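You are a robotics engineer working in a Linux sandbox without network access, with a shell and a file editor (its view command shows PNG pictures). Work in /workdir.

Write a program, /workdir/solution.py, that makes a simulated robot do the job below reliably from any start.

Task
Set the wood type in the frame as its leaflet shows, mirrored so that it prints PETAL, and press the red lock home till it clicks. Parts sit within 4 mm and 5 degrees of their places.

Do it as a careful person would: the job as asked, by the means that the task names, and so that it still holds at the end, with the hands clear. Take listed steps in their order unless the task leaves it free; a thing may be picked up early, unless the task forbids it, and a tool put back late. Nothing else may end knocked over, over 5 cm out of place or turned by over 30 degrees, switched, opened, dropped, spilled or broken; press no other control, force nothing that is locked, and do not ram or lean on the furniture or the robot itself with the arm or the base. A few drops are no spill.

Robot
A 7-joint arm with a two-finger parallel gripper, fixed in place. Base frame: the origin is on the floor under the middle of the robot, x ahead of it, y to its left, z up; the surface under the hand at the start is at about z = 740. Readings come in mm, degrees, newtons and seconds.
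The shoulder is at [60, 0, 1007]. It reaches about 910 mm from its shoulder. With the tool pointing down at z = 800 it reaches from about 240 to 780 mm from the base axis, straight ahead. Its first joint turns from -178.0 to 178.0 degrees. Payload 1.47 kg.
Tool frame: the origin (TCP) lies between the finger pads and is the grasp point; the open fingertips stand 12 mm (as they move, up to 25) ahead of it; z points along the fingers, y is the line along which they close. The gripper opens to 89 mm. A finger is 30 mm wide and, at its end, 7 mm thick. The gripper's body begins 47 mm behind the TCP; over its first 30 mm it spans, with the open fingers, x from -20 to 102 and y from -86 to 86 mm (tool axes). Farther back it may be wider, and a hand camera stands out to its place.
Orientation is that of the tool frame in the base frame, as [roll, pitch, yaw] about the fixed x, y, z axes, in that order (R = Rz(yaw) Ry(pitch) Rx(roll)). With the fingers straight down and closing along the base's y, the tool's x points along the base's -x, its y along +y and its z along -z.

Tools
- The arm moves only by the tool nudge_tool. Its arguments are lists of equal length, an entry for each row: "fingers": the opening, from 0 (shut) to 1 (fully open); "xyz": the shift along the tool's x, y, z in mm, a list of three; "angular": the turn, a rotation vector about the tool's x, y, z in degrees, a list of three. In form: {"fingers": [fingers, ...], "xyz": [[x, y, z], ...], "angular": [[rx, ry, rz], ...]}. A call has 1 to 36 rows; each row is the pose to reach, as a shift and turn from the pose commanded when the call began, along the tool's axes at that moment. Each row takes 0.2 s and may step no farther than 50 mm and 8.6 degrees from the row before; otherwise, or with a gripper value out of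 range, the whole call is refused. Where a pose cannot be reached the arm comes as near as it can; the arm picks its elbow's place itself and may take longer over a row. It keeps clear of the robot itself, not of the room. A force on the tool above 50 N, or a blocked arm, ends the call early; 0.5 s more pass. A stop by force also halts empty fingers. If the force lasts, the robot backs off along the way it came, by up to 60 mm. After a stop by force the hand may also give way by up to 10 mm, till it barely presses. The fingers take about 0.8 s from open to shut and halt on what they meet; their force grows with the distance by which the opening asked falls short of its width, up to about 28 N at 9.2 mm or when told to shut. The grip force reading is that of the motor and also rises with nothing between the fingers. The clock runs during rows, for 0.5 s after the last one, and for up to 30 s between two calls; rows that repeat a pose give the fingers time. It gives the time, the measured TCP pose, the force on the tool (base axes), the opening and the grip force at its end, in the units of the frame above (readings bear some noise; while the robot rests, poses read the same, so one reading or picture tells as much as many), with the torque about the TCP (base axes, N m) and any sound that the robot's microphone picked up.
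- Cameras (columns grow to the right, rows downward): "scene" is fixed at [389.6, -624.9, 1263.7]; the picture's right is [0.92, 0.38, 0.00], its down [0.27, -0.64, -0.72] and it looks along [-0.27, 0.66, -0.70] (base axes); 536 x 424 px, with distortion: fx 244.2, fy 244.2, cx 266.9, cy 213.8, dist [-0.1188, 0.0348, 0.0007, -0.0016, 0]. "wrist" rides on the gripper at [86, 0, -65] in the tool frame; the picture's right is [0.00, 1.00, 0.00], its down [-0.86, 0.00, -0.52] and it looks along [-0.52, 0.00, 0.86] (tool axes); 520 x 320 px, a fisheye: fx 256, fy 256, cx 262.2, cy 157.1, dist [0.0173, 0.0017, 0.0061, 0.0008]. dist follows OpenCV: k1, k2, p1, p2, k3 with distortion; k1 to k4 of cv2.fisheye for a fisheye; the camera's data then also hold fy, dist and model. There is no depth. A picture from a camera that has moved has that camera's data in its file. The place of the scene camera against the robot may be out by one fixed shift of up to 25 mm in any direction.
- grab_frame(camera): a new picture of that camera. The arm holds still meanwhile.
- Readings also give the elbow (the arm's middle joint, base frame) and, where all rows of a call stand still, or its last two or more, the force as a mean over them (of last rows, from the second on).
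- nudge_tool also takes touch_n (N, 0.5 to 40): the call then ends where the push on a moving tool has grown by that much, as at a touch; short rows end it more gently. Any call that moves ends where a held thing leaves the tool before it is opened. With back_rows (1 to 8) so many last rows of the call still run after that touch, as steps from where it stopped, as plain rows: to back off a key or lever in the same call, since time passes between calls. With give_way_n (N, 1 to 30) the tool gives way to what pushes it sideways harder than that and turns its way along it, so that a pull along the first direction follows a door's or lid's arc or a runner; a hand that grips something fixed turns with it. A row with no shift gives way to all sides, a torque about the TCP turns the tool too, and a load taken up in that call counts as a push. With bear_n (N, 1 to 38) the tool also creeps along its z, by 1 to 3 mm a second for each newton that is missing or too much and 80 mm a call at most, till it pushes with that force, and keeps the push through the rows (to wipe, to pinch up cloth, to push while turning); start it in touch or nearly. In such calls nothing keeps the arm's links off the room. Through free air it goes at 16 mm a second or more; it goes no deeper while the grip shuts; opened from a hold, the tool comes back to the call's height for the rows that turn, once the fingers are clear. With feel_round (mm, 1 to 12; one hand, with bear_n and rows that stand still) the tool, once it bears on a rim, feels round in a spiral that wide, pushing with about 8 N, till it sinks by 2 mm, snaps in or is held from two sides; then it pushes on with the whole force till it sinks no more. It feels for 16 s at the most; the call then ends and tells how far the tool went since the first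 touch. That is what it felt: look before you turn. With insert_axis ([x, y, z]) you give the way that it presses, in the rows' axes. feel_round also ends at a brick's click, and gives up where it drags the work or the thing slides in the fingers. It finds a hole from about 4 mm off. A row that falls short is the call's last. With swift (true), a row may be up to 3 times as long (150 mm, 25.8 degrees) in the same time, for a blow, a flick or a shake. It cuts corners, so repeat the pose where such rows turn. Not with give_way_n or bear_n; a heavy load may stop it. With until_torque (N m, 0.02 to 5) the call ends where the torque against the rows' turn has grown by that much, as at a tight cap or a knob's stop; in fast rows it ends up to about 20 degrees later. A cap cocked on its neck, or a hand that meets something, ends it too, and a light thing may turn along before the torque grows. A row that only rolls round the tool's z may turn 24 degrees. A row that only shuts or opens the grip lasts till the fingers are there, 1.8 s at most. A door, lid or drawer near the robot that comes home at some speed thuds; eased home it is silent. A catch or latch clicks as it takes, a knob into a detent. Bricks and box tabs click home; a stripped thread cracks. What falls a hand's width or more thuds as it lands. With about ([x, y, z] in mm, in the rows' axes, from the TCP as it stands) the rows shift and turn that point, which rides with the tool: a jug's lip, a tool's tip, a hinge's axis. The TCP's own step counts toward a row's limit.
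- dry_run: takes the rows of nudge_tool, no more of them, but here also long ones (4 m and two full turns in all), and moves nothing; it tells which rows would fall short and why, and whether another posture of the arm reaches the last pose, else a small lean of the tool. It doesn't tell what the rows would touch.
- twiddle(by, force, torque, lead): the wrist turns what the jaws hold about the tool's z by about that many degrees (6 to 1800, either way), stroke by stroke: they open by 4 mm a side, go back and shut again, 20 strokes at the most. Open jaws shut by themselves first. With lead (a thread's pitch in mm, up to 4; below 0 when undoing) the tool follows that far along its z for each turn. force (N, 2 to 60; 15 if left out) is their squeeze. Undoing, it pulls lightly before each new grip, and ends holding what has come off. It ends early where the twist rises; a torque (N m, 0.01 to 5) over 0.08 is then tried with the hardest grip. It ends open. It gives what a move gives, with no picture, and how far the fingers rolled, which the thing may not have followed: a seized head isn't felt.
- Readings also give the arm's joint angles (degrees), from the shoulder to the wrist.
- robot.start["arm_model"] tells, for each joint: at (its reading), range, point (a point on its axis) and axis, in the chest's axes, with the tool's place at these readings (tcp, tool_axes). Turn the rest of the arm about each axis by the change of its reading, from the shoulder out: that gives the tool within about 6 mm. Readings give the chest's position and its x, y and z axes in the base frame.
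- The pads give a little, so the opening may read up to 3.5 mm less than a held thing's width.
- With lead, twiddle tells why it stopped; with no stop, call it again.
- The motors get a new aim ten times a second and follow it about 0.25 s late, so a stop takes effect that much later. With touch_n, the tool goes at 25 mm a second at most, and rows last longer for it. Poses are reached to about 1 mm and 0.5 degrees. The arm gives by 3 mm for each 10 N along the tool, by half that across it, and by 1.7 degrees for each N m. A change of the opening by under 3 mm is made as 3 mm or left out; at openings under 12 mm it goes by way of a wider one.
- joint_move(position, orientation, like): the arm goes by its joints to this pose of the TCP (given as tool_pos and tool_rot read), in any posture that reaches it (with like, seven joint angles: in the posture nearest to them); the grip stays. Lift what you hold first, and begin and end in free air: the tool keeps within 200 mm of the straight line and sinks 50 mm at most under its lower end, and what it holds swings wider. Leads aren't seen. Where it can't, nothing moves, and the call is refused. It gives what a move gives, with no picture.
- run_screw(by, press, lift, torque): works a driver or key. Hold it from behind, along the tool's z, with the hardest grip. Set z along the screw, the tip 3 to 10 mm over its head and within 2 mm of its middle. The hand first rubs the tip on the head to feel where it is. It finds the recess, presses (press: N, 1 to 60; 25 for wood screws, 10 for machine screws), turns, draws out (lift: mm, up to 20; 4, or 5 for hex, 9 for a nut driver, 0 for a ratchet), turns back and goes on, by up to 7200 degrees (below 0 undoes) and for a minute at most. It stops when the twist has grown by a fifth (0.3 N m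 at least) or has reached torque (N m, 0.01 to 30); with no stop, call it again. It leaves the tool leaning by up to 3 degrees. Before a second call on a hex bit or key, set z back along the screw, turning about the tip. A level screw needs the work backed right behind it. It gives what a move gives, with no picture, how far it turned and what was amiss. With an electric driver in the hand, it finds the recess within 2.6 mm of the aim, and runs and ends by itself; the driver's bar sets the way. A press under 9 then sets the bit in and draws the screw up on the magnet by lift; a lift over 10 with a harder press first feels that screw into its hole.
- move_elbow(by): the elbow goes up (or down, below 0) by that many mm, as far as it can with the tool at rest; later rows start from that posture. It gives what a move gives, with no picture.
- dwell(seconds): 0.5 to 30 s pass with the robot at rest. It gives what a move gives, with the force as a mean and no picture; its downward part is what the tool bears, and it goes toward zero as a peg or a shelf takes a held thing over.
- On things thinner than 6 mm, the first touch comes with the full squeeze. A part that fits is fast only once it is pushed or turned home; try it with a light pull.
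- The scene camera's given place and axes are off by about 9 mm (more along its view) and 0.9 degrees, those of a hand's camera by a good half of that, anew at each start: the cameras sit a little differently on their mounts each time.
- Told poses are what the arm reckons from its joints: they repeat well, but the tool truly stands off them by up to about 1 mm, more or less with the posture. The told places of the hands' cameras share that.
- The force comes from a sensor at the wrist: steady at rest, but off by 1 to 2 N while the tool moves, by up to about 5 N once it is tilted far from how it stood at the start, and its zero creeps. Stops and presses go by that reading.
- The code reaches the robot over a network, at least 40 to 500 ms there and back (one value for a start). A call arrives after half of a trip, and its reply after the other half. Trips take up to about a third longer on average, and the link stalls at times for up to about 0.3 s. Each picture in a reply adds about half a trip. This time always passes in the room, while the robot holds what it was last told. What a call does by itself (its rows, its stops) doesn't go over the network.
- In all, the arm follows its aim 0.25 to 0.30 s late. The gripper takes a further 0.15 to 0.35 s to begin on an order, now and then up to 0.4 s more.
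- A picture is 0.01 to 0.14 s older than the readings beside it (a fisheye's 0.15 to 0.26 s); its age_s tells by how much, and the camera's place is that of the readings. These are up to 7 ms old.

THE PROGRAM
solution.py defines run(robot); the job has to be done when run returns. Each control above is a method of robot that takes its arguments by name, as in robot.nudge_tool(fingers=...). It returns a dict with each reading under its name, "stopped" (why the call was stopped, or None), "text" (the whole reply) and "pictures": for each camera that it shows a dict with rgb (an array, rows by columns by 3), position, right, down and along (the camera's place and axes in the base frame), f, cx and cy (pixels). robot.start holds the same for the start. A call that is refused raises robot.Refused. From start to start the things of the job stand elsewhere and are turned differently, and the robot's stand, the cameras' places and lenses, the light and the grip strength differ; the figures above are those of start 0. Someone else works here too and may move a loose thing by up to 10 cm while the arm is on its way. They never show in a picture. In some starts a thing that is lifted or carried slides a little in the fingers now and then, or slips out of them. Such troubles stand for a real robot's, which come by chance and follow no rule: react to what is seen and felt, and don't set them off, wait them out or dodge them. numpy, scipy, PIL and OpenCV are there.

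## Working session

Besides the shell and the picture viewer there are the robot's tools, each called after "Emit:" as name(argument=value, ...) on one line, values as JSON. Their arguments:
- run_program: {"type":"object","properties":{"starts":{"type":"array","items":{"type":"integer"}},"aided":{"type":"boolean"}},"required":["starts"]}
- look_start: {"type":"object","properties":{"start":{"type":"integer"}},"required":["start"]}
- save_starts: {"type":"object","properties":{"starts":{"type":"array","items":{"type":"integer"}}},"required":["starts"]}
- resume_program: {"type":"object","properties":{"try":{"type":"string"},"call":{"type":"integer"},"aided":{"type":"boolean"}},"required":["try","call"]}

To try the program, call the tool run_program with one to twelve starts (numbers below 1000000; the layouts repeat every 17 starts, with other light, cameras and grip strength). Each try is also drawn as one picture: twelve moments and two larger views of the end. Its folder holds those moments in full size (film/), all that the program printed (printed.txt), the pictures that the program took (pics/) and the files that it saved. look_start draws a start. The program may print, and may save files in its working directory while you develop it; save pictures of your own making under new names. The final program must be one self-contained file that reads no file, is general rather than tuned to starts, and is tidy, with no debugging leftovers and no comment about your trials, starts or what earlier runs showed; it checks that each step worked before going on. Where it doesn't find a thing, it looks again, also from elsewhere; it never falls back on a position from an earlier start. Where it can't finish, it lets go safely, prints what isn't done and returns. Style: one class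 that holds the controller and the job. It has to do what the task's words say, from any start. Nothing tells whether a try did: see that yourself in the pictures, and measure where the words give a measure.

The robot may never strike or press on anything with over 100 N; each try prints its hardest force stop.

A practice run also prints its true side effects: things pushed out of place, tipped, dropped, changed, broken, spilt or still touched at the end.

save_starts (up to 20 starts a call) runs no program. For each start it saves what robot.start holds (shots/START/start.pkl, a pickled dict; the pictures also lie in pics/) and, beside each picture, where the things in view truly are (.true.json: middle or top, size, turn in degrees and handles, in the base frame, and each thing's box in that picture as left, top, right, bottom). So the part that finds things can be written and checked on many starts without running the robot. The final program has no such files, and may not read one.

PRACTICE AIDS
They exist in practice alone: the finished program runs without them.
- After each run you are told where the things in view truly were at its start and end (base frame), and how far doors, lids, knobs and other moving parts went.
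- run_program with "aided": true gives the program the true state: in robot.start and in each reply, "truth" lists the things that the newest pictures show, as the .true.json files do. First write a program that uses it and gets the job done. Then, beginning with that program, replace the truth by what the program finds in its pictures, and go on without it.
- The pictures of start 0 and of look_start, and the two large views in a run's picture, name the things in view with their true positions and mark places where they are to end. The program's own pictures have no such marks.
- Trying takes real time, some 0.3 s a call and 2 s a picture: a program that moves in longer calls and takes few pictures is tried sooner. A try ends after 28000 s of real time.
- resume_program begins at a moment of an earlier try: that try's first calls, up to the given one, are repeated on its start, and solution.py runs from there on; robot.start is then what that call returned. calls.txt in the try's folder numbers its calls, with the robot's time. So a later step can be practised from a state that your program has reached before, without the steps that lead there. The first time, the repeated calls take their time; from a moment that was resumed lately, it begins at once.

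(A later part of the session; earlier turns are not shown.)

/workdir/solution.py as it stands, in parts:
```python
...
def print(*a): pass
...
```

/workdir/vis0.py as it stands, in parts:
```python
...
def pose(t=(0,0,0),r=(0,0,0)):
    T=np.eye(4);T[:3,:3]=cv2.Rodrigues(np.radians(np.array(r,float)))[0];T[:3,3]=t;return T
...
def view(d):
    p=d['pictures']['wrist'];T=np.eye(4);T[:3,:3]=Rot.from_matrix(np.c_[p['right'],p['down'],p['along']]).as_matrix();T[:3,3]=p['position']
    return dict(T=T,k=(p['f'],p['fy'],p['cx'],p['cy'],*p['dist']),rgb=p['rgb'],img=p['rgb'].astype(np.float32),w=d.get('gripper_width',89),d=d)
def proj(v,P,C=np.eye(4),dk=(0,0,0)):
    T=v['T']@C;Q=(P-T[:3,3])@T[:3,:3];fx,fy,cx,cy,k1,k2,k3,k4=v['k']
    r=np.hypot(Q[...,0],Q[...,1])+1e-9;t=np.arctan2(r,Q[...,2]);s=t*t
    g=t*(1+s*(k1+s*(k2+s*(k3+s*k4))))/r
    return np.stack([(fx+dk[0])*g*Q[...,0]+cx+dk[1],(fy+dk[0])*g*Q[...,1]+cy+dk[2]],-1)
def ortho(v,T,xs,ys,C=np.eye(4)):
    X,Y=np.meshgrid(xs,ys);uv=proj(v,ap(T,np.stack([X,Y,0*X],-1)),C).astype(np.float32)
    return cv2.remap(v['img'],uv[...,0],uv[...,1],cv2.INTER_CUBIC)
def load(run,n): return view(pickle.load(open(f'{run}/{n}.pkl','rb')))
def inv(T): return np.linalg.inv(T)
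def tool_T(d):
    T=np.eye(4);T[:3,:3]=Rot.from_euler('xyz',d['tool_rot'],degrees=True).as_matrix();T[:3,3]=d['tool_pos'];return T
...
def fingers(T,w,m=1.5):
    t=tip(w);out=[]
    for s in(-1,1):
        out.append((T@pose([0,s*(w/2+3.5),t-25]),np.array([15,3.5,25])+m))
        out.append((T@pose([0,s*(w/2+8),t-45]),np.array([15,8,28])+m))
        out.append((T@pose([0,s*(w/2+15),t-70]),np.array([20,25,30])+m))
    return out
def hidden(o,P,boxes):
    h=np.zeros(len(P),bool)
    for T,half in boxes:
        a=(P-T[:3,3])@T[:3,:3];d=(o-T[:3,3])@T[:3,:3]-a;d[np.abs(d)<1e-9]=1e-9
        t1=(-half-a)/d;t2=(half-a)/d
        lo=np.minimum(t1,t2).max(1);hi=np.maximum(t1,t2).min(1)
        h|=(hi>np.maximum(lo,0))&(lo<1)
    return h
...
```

Emit:
run_program(starts=[29,30,31,32,33])

```text
start 29: the program ran to its end; ended at 27 s after 23 calls; force stops 0; side effects: none; picture: runs/007_start29/film.png
truly, at the start (base frame, mm): type frame middle [544.0, -14.0, 749.0], turned -177.0 degrees; fern ornament block middle [520.0, -245.0, 758.0], turned -90.0 degrees; letter l block middle [356.0, 226.0, 752.0], turned 56.0 degrees; letter a block middle [609.0, 301.0, 758.0], turned -146.0 degrees; letter t block middle [386.0, 411.0, 752.0], turned 129.0 degrees; letter e block middle [559.0, -186.0, 758.0], turned -26.0 degrees; letter p block middle [553.0, 262.0, 758.0], turned -177.0 degrees; tulip ornament block middle [605.0, 240.0, 758.0], turned -90.0 degrees; spacing bar middle [610.0, -245.0, 754.0], turned -90.0 degrees; red spring lock middle [568.0, -335.0, 755.0], turned 0.0 degrees; type block board middle [565.0, 275.0, 744.0], turned -90.0 degrees
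truly, at the end (base frame, mm): type frame middle [544.0, -14.0, 749.0], turned -177.0 degrees; fern ornament block middle [520.0, -245.0, 758.0], turned -90.0 degrees; letter l block middle [356.0, 226.0, 752.0], turned 56.0 degrees; letter a block middle [609.0, 301.0, 758.0], turned -146.0 degrees; letter t block middle [386.0, 411.0, 752.0], turned 129.0 degrees; letter e block middle [559.0, -186.0, 758.0], turned -26.0 degrees; letter p block middle [553.0, 262.0, 758.0], turned -177.0 degrees; tulip ornament block middle [605.0, 240.0, 758.0], turned -90.0 degrees; spacing bar middle [610.0, -245.0, 754.0], turned -90.0 degrees; red spring lock middle [568.0, -335.0, 755.0], turned 0.0 degrees; type lock board middle [565.0, -245.0, 744.0], turned -90.0 degrees; green t-shirt middle [576.0, -562.0, 772.0], its own corners (two of the hem, then the upper outer ends) [[581.0, -641.0, 741.0], [572.0, -569.0, 741.0], [674.0, -512.0, 741.0], [499.0, -617.0, 741.0]], the middle of its top edge [598.0, -478.0, 745.0], 20% lying open

start 30: the program ran to its end; ended at 38 s after 23 calls; force stops 0; side effects: none; picture: runs/007_start30/film.png
truly, at the start (base frame, mm): type frame middle [602.0, 17.0, 749.0], turned -85.0 degrees; fern ornament block middle [515.0, -203.0, 758.0], turned 89.0 degrees; letter l block middle [355.0, 173.0, 752.0], turned 113.0 degrees; letter a block middle [608.0, 343.0, 758.0], turned -93.0 degrees; letter t block middle [420.0, 387.0, 752.0], turned 34.0 degrees; letter e block middle [501.0, -157.0, 758.0], turned -121.0 degrees; letter p block middle [519.0, 299.0, 758.0], turned 105.0 degrees; tulip ornament block middle [573.0, 235.0, 758.0], turned 72.0 degrees; spacing bar middle [610.0, -245.0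, 754.0], turned -90.0 degrees; red spring lock middle [547.0, -418.0, 749.0], turned 26.0 degrees; type lock board middle [565.0, -245.0, 744.0], turned -90.0 degrees
truly, at the end (base frame, mm): type frame middle [602.0, 17.0, 749.0], turned -85.0 degrees; fern ornament block middle [515.0, -203.0, 758.0], turned 89.0 degrees; letter l block middle [355.0, 173.0, 752.0], turned 113.0 degrees; letter a block middle [608.0, 343.0, 758.0], turned -93.0 degrees; letter t block middle [420.0, 387.0, 752.0], turned 34.0 degrees; letter e block middle [501.0, -157.0, 758.0], turned -121.0 degrees; letter p block middle [519.0, 299.0, 758.0], turned 105.0 degrees; tulip ornament block middle [573.0, 235.0, 758.0], turned 72.0 degrees; spacing bar middle [610.0, -245.0, 754.0], turned -90.0 degrees; red spring lock middle [547.0, -418.0, 749.0], turned 26.0 degrees; type lock board middle [565.0, -245.0, 744.0], turned -90.0 degrees; green t-shirt middle [576.0, -562.0, 772.0], its own corners (two of the hem, then the upper outer ends) [[581.0, -641.0, 741.0], [572.0, -569.0, 741.0], [674.0, -512.0, 741.0], [499.0, -617.0, 741.0]], the middle of its top edge [598.0, -478.0, 745.0], 20% lying open

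start 31: the program ran to its end; ended at 29 s after 23 calls; force stops 0; side effects: none; picture: runs/007_start31/film.png
truly, at the start (base frame, mm): type frame middle [600.0, 17.0, 749.0], turned -95.0 degrees; fern ornament block middle [520.0, -245.0, 758.0], turned -90.0 degrees; letter l block middle [405.0, 417.0, 752.0], turned 153.0 degrees; letter a block middle [631.0, 334.0, 758.0], turned -40.0 degrees; letter t block middle [508.0, 104.0, 752.0], turned -110.0 degrees; letter e block middle [746.0, -290.0, 752.0], turned 18.0 degrees; letter p block middle [520.0, 275.0, 758.0], turned -90.0 degrees; tulip ornament block middle [599.0, 270.0, 758.0], turned 134.0 degrees; spacing bar middle [610.0, -245.0, 754.0], turned -90.0 degrees; red spring lock middle [309.0, -287.0, 749.0], turned -122.0 degrees; type block board middle [565.0, 275.0, 744.0], turned -90.0 degrees
truly, at the end (base frame, mm): type frame middle [600.0, 17.0, 749.0], turned -95.0 degrees; fern ornament block middle [520.0, -245.0, 758.0], turned -90.0 degrees; letter l block middle [405.0, 417.0, 752.0], turned 153.0 degrees; letter a block middle [631.0, 334.0, 758.0], turned -40.0 degrees; letter t block middle [508.0, 104.0, 752.0], turned -110.0 degrees; letter e block middle [746.0, -290.0, 752.0], turned 18.0 degrees; letter p block middle [520.0, 275.0, 758.0], turned -90.0 degrees; tulip ornament block middle [599.0, 270.0, 758.0], turned 134.0 degrees; spacing bar middle [610.0, -245.0, 754.0], turned -90.0 degrees; red spring lock middle [309.0, -287.0, 749.0], turned -122.0 degrees; type lock board middle [565.0, -245.0, 744.0], turned -90.0 degrees; green t-shirt middle [576.0, -562.0, 772.0], its own corners (two of the hem, then the upper outer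 ends) [[581.0, -641.0, 741.0], [572.0, -569.0, 741.0], [674.0, -512.0, 741.0], [499.0, -617.0, 741.0]], the middle of its top edge [598.0, -478.0, 745.0], 20% lying open

start 32: the program ran to its end; ended at 28 s after 23 calls; force stops 0; side effects: none; picture: runs/007_start32/film.png
truly, at the start (base frame, mm): type frame middle [578.0, -133.0, 749.0], turned -91.0 degrees; fern ornament block middle [524.0, -350.0, 758.0], turned 167.0 degrees; letter l block middle [737.0, 123.0, 752.0], turned 48.0 degrees; letter a block middle [634.0, 136.0, 758.0], turned 25.0 degrees; letter t block middle [424.0, 71.0, 752.0], turned -57.0 degrees; letter e block middle [370.0, 1.0, 752.0], turned -89.0 degrees; letter p block middle [520.0, 125.0, 758.0], turned -90.0 degrees; tulip ornament block middle [578.0, 76.0, 758.0], turned 28.0 degrees; spacing bar middle [610.0, -395.0, 754.0], turned -90.0 degrees; red spring lock middle [338.0, -352.0, 749.0], turned -2.0 degrees; type block board middle [565.0, 125.0, 744.0], turned -90.0 degrees
truly, at the end (base frame, mm): type frame middle [578.0, -133.0, 749.0], turned -91.0 degrees; fern ornament block middle [524.0, -350.0, 758.0], turned 167.0 degrees; letter l block middle [737.0, 123.0, 752.0], turned 48.0 degrees; letter a block middle [634.0, 136.0, 758.0], turned 25.0 degrees; letter t block middle [424.0, 71.0, 752.0], turned -57.0 degrees; letter e block middle [370.0, 1.0, 752.0], turned -89.0 degrees; letter p block middle [520.0, 125.0, 758.0], turned -90.0 degrees; tulip ornament block middle [578.0, 76.0, 758.0], turned 28.0 degrees; spacing bar middle [610.0, -395.0, 754.0], turned -90.0 degrees; red spring lock middle [338.0, -352.0, 749.0], turned -2.0 degrees; type lock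 board middle [565.0, -395.0, 744.0], turned -90.0 degrees; type setting leaflet middle [795.0, -167.0, 873.0], turned -89.0 degrees; green t-shirt middle [576.0, -712.0, 772.0], its own corners (two of the hem, then the upper outer ends) [[581.0, -791.0, 741.0], [572.0, -719.0, 741.0], [674.0, -662.0, 741.0], [499.0, -767.0, 741.0]], the middle of its top edge [598.0, -628.0, 745.0], 20% lying open

start 33: the program ran to its end; ended at 36 s after 23 calls; force stops 0; side effects: none; picture: runs/007_start33/film.png
truly, at the start (base frame, mm): type frame middle [527.0, -107.0, 749.0], turned 35.0 degrees; fern ornament block middle [521.0, -365.0, 758.0], turned -143.0 degrees; letter l block middle [557.0, 117.0, 758.0], turned 38.0 degrees; letter a block middle [576.0, 266.0, 758.0], turned -90.0 degrees; letter t block middle [403.0, 54.0, 752.0], turned 118.0 degrees; letter e block middle [549.0, 29.0, 752.0], turned -92.0 degrees; letter p block middle [521.0, 194.0, 758.0], turned -76.0 degrees; tulip ornament block middle [605.0, 140.0, 758.0], turned -90.0 degrees; spacing bar middle [610.0, -345.0, 754.0], turned -90.0 degrees; red spring lock middle [426.0, -317.0, 749.0], turned -18.0 degrees; type block board middle [565.0, 175.0, 744.0], turned -90.0 degrees
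truly, at the end (base frame, mm): type frame middle [527.0, -107.0, 749.0], turned 35.0 degrees; fern ornament block middle [521.0, -365.0, 758.0], turned -143.0 degrees; letter l block middle [557.0, 117.0, 758.0], turned 38.0 degrees; letter a block middle [576.0, 266.0, 758.0], turned -90.0 degrees; letter t block middle [403.0, 54.0, 752.0], turned 118.0 degrees; letter e block middle [549.0, 29.0, 752.0], turned -92.0 degrees; letter p block middle [521.0, 194.0, 758.0], turned -76.0 degrees; tulip ornament block middle [605.0, 140.0, 758.0], turned -90.0 degrees; spacing bar middle [610.0, -345.0, 754.0], turned -90.0 degrees; red spring lock middle [426.0, -317.0, 749.0], turned -18.0 degrees; type lock board middle [565.0, -345.0, 744.0], turned -90.0 degrees; green t-shirt middle [576.0, -662.0, 772.0], its own corners (two of the hem, then the upper outer ends) [[580.0, -741.0, 741.0], [572.0, -669.0, 741.0], [674.0, -613.0, 741.0], [499.0, -717.0, 741.0]], the middle of its top edge [598.0, -578.0, 745.0], 20% lying open; type setting leaflet middle [799.0, -120.0, 873.0], turned -84.0 degrees
```

```bash
cd /workdir; python3 - <<'E'
import pickle,cv2,numpy as np,glob
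ims=[]
for r in sorted(glob.glob('runs/00[67]_start*'),key=lambda s:int(s.split('start')[1])):
    V=pickle.load(open(r+'/survey.pkl','rb'))
    ims.append(cv2.resize(V[8]['pictures']['wrist']['rgb'][:,:,::-1],(390,240),interpolation=cv2.INTER_AREA))
cv2.imwrite('pics/v.png',np.vstack([np.hstack(ims[i*4:i*4+4]) for i in range(4)]))
E
```

```text
(no output)
```

View /workdir/pics/v.png

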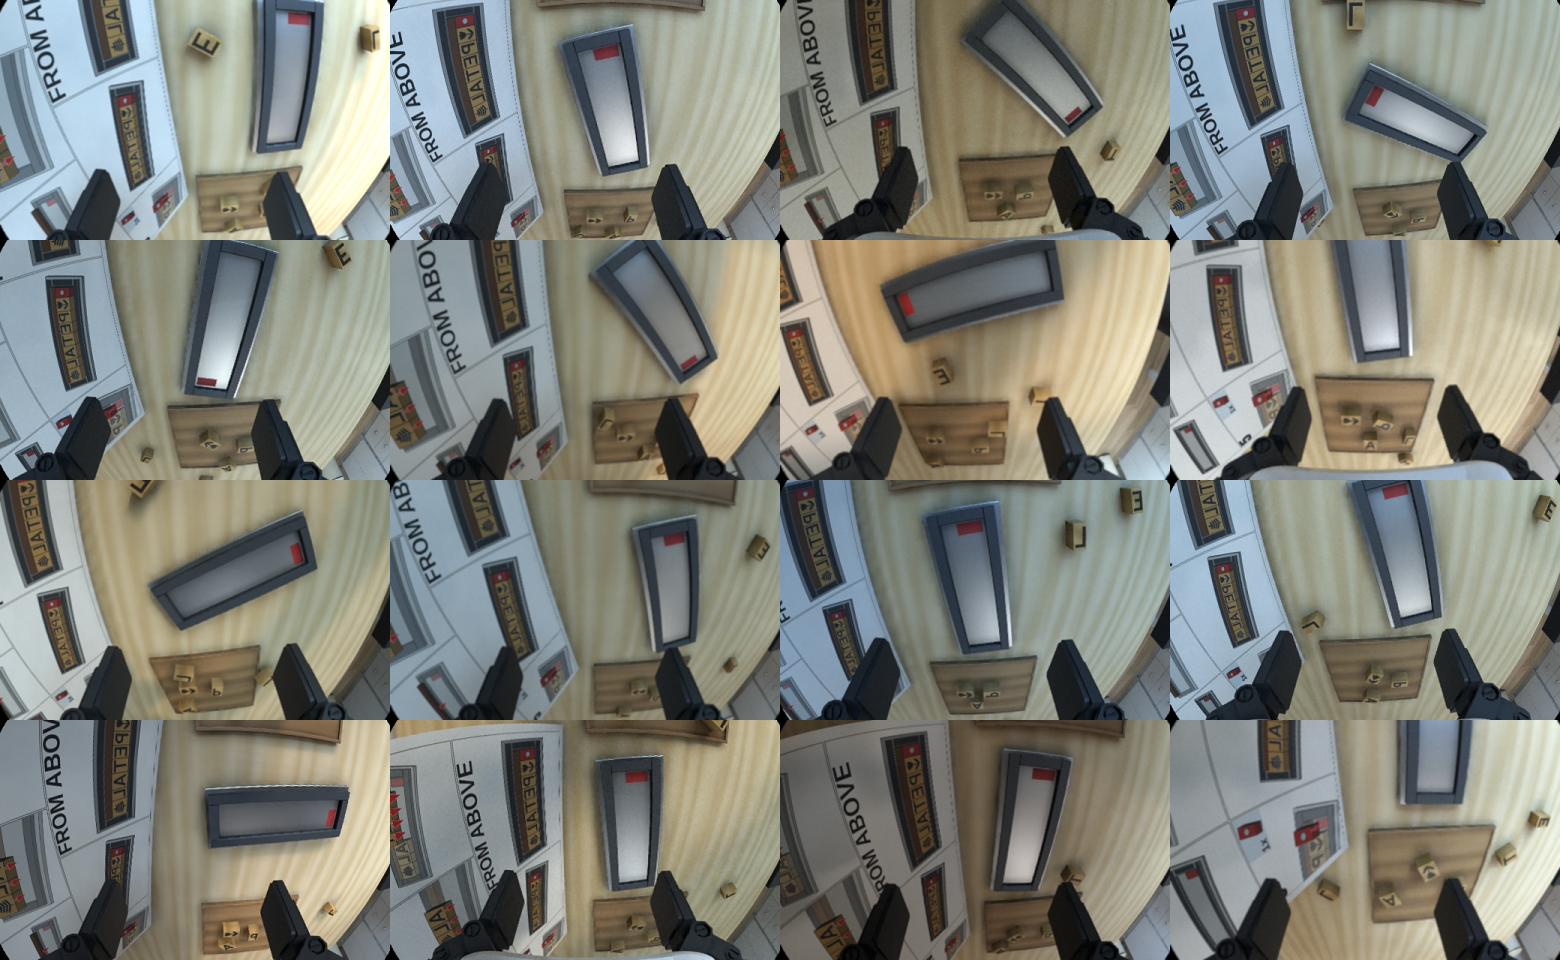

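```bash
cd /workdir; cat > t4.py <<'E'
from vis0 import *
import glob
np.set_printoptions(precision=1,suppress=True,linewidth=150)
ims=[]
for r in sorted(glob.glob('runs/00[67]_start*'),key=lambda s:int(s.split('start')[1])):
    V=[view(d) for d in pickle.load(open(r+'/survey.pkl','rb'))];v=V[8]
    M=inv(tool_T(v['d']))@v['T'];print(r[9:],M[:3,3],np.degrees(np.arctan2(-M[0,2],M[2,2])).round(1),v['rgb'].shape,v['k'][:4],np.round(v['k'][4:],3).tolist(),v['d']['pictures']['wrist']['age_s'])
    if r.split('start')[1] in('2','6','8','31'):
        ys=np.arange(620,-700,-1.7);xs=np.arange(920,200,-1.7);Y,X=np.meshgrid(ys,xs);P=np.stack([X,Y,0*X+750],-1);acc=0;W=0
        for v in V:
            uv=proj(v,P).astype(np.float32);d=np.linalg.norm(P-v['T'][:3,3],axis=2)
            w=((uv>2).all(2)&(uv<[517,317]).all(2)&~hidden(v['T'][:3,3],P.reshape(-1,3),fingers(tool_T(v['d']),89,4)).reshape(X.shape))*(250/d)**30
            acc=acc+cv2.remap(v['img'],uv[...,0],uv[...,1],1)*w[...,None];W=W+w
        ims.append(acc/(W[...,None]+1e-30))
cv2.imwrite('pics/v.png',np.vstack([np.hstack(ims[:2]),np.hstack(ims[2:])])[:,:,::-1].astype(np.uint8))
E
python3 t4.py
```

```text
start0 [ 87.9  -0.4 -64.3] 31.1 (320, 520, 3) (256.0, 256.0, 262.2, 157.1) [0.017, 0.002, 0.006, 0.001] 0.188
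start1 [ 87.2  -0.5 -64.5] 31.0 (320, 520, 3) (256.0, 256.0, 262.2, 157.1) [0.017, 0.002, 0.006, 0.001] 0.179
start2 [ 85.1   1.  -64. ] 31.1 (320, 520, 3) (256.0, 256.0, 262.2, 157.1) [0.017, 0.002, 0.006, 0.001] 0.221
start3 [ 88.    0.1 -64.4] 31.1 (320, 520, 3) (256.0, 256.0, 262.2, 157.1) [0.017, 0.002, 0.006, 0.001] 0.242
start4 [ 89.    0.6 -64.8] 31.1 (320, 520, 3) (256.0, 256.0, 262.2, 157.1) [0.017, 0.002, 0.006, 0.001] 0.194
start5 [ 87.   -0.2 -64.4] 31.0 (320, 520, 3) (256.0, 256.0, 262.2, 157.1) [0.017, 0.002, 0.006, 0.001] 0.25
start6 [ 88.3   0.2 -64.2] 31.0 (320, 520, 3) (256.0, 256.0, 262.2, 157.1) [0.017, 0.002, 0.006, 0.001] 0.171
start7 [ 84.5   0.8 -61.3] 31.2 (320, 520, 3) (256.0, 256.0, 262.2, 157.1) [0.017, 0.002, 0.006, 0.001] 0.205
start8 [ 86.9  -0.9 -64.2] 31.1 (320, 520, 3) (256.0, 256.0, 262.2, 157.1) [0.017, 0.002, 0.006, 0.001] 0.21
start9 [ 86.3   1.6 -64. ] 31.1 (320, 520, 3) (256.0, 256.0, 262.2, 157.1) [0.017, 0.002, 0.006, 0.001] 0.234
start10 [ 87.3   0.5 -64.2] 31.1 (320, 520, 3) (256.0, 256.0, 262.2, 157.1) [0.017, 0.002, 0.006, 0.001] 0.212
start11 [ 86.9  -0.3 -64.3] 31.1 (320, 520, 3) (256.0, 256.0, 262.2, 157.1) [0.017, 0.002, 0.006, 0.001] 0.218
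start29 [ 87.3  -0.8 -64.3] 31.2 (320, 520, 3) (256.0, 256.0, 262.2, 157.1) [0.017, 0.002, 0.006, 0.001] 0.187
start30 [ 87.5   1.1 -64.8] 31.0 (320, 520, 3) (256.0, 256.0, 262.2, 157.1) [0.017, 0.002, 0.006, 0.001] 0.199
start31 [ 86.6  -1.3 -64.6] 31.2 (320, 520, 3) (256.0, 256.0, 262.2, 157.1) [0.017, 0.002, 0.006, 0.001] 0.195
start32 [ 86.8   0.9 -64.5] 31.3 (320, 520, 3) (256.0, 256.0, 262.2, 157.1) [0.017, 0.002, 0.006, 0.001] 0.227
start33 [ 86.   -0.8 -63.9] 31.1 (320, 520, 3) (256.0, 256.0, 262.2, 157.1) [0.017, 0.002, 0.006, 0.001] 0.212
```

View /workdir/pics/v.png

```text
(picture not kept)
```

```bash
cd /workdir
cat > t5.py <<'E'
from vis0 import *
G=pickle.load(open('G.pkl','rb'));C=np.load('C14.npy')
for n in G:
    g=np.mean(G[n],0)[...,0];lo=np.percentile(g[40:-40,70:-70],5)
    hi=cv2.GaussianBlur(cv2.dilate(g,np.ones((45,45))),(0,0),10)
    m=((g-lo)/(np.minimum(hi,np.percentile(g[40:-40,70:-70],85))-lo))
    w={'fern':30,'L':19,'A':27,'T':24,'E':20,'P':22,'tulip':26}[n];X=np.arange(-17,17.01,.125);Y=np.arange(19,-19.01,-.125)
    m[:,np.abs(X)>w/2-1]=1;m[np.abs(Y)>16]=1
    b=m<.45;print(n,X[b.any(0)][[0,-1]],Y[b.any(1)][[0,-1]])
    if n in('fern','tulip'):
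        cx=(X[b.any(0)][0]+X[b.any(0)][-1])/2;m=np.roll(m,-int(round(cx*8)),1);m=(m+m[:,::-1])/2;b=(m<(.33 if n=='fern' else .45)).astype(np.uint8);b[:,:136]=0
        c=max(cv2.findContours(b,cv2.RETR_EXTERNAL,cv2.CHAIN_APPROX_NONE)[0],key=len);c=cv2.approxPolyDP(c,1.7,True)[:,0]
        print([(round(float(X[i])+.05,1),round(float(Y[j]),1)) for i,j in c])
# glyph height from T views
run='runs/005_start14';V=[load(run,'b6_%d'%j) for j in range(3)]+[load(run,'c%d'%i) for i in(2,3,7,8,10,12)]
def cons(V,T,xs,ys):
    O=[]
    for v in V:
        o=ortho(v,T,xs,ys,C).mean(2)
        if (o>1).all(): o=cv2.GaussianBlur(o,(0,0),1.5);O.append((o-o.mean())/o.std())
    return np.mean(np.mean(O,0)**2).round(3),len(O)
print([(z,*cons(V,pose([507.9,105,739.66+z],[0,0,-109.5]),np.arange(-10.5,10.5,.4),np.arange(-15,15,.4))) for z in (22,22.5,23,23.5,24,24.5,25)])
V=[load('runs/003_start14',n) for n in('l3','l4','l5','a0')];best=[]
for f in np.arange(692,704,1.5):
    for e in np.arange(56,68,1.):
        T=pose([f,70,740],[0,0,-91])@pose(r=[e,0,0]);best.append((cons(V,T,np.arange(-60,60,1.),np.arange(20,110,1.)),f,e))
print(sorted(best)[-2:])
V=[load('runs/003_start14',n) for n in('l0','l1','l2','a0')];best=[]
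for f in np.arange(692,704,1.5):
    for e in np.arange(56,68,.5):
        T=pose([f,70,740],[0,0,-91])@pose(r=[e,0,0]);best.append((cons(V,T,np.arange(-40,40,1.),np.arange(150,210,1.)),f,e))
print(sorted(best)[-3:])
E
python3 t5.py | sed 's/np.float[0-9]*//g'
```

```text
fern [-11.  11.] [ 13.75  -13.875]
[(0.1, 13.6), (0.1, -13.8), (0.6, -13.5), (0.7, -10.9), (1.2, -10.2), (4.7, -8.9), (7.7, -7.1), (10.7, -4.6), (10.9, -3.9), (9.3, -3.6), (7.7, -4.0), (4.5, -5.5), (2.3, -7.2), (1.3, -7.8), (0.9, -7.6), (0.7, -5.6), (1.2, -5.1), (3.9, -4.4), (6.0, -3.2), (9.2, -0.5), (9.4, 0.4), (7.9, 0.6), (4.3, -0.5), (1.4, -2.6), (0.9, -2.5), (0.7, -1.0), (1.2, -0.4), (3.2, 0.2), (5.4, 1.5), (7.5, 3.4), (8.1, 4.5), (7.7, 4.9), (5.7, 4.8), (2.9, 3.8), (1.3, 2.4), (0.7, 2.8), (0.9, 4.4), (1.8, 4.9), (2.8, 4.9), (5.2, 6.4), (6.4, 7.8), (6.5, 8.6), (6.0, 9.1), (5.2, 9.1), (1.8, 8.0), (1.4, 8.4), (1.1, 12.2), (0.6, 13.4)]
P [-7.75  7.75] [ 12.875 -12.75 ]
tulip [-9.     9.125] [ 13.875 -14.125]
[(0.4, 13.8), (0.1, 13.8), (0.1, -14.1), (2.9, -12.1), (5.3, -9.9), (7.9, -6.5), (9.2, -3.4), (8.7, -2.5), (7.0, -3.0), (5.4, -4.1), (1.6, -7.9), (1.1, -7.6), (0.7, -5.0), (0.7, 0.1), (3.5, 2.9), (4.8, 4.8), (6.3, 8.6), (6.4, 10.2), (6.2, 11.8), (5.5, 12.5), (4.4, 12.6), (2.4, 11.6), (1.4, 13.0)]
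A [-10.375  10.125] [ 13.125 -12.875]
L [-6.75   6.875] [ 12.875 -12.625]
T [-9.875 10.125] [ 12.875 -13.125]
E [-7.875  8.   ] [ 12.875 -13.   ]
[(22, (0.918), 8), (22.5, (0.947), 8), (23, (0.965), 8), (23.5, (0.97), 8), (24, (0.958), 8), (24.5, (0.931), 8), (25, (0.895), 8)]
[(((0.975), 4), (693.5), (58.0)), (((0.976), 4), (692.0), (57.0))]
[(((0.985), 4), (695.0), (60.5)), (((0.985), 4), (696.5), (61.0)), (((0.986), 4), (692.0), (60.0))]
```

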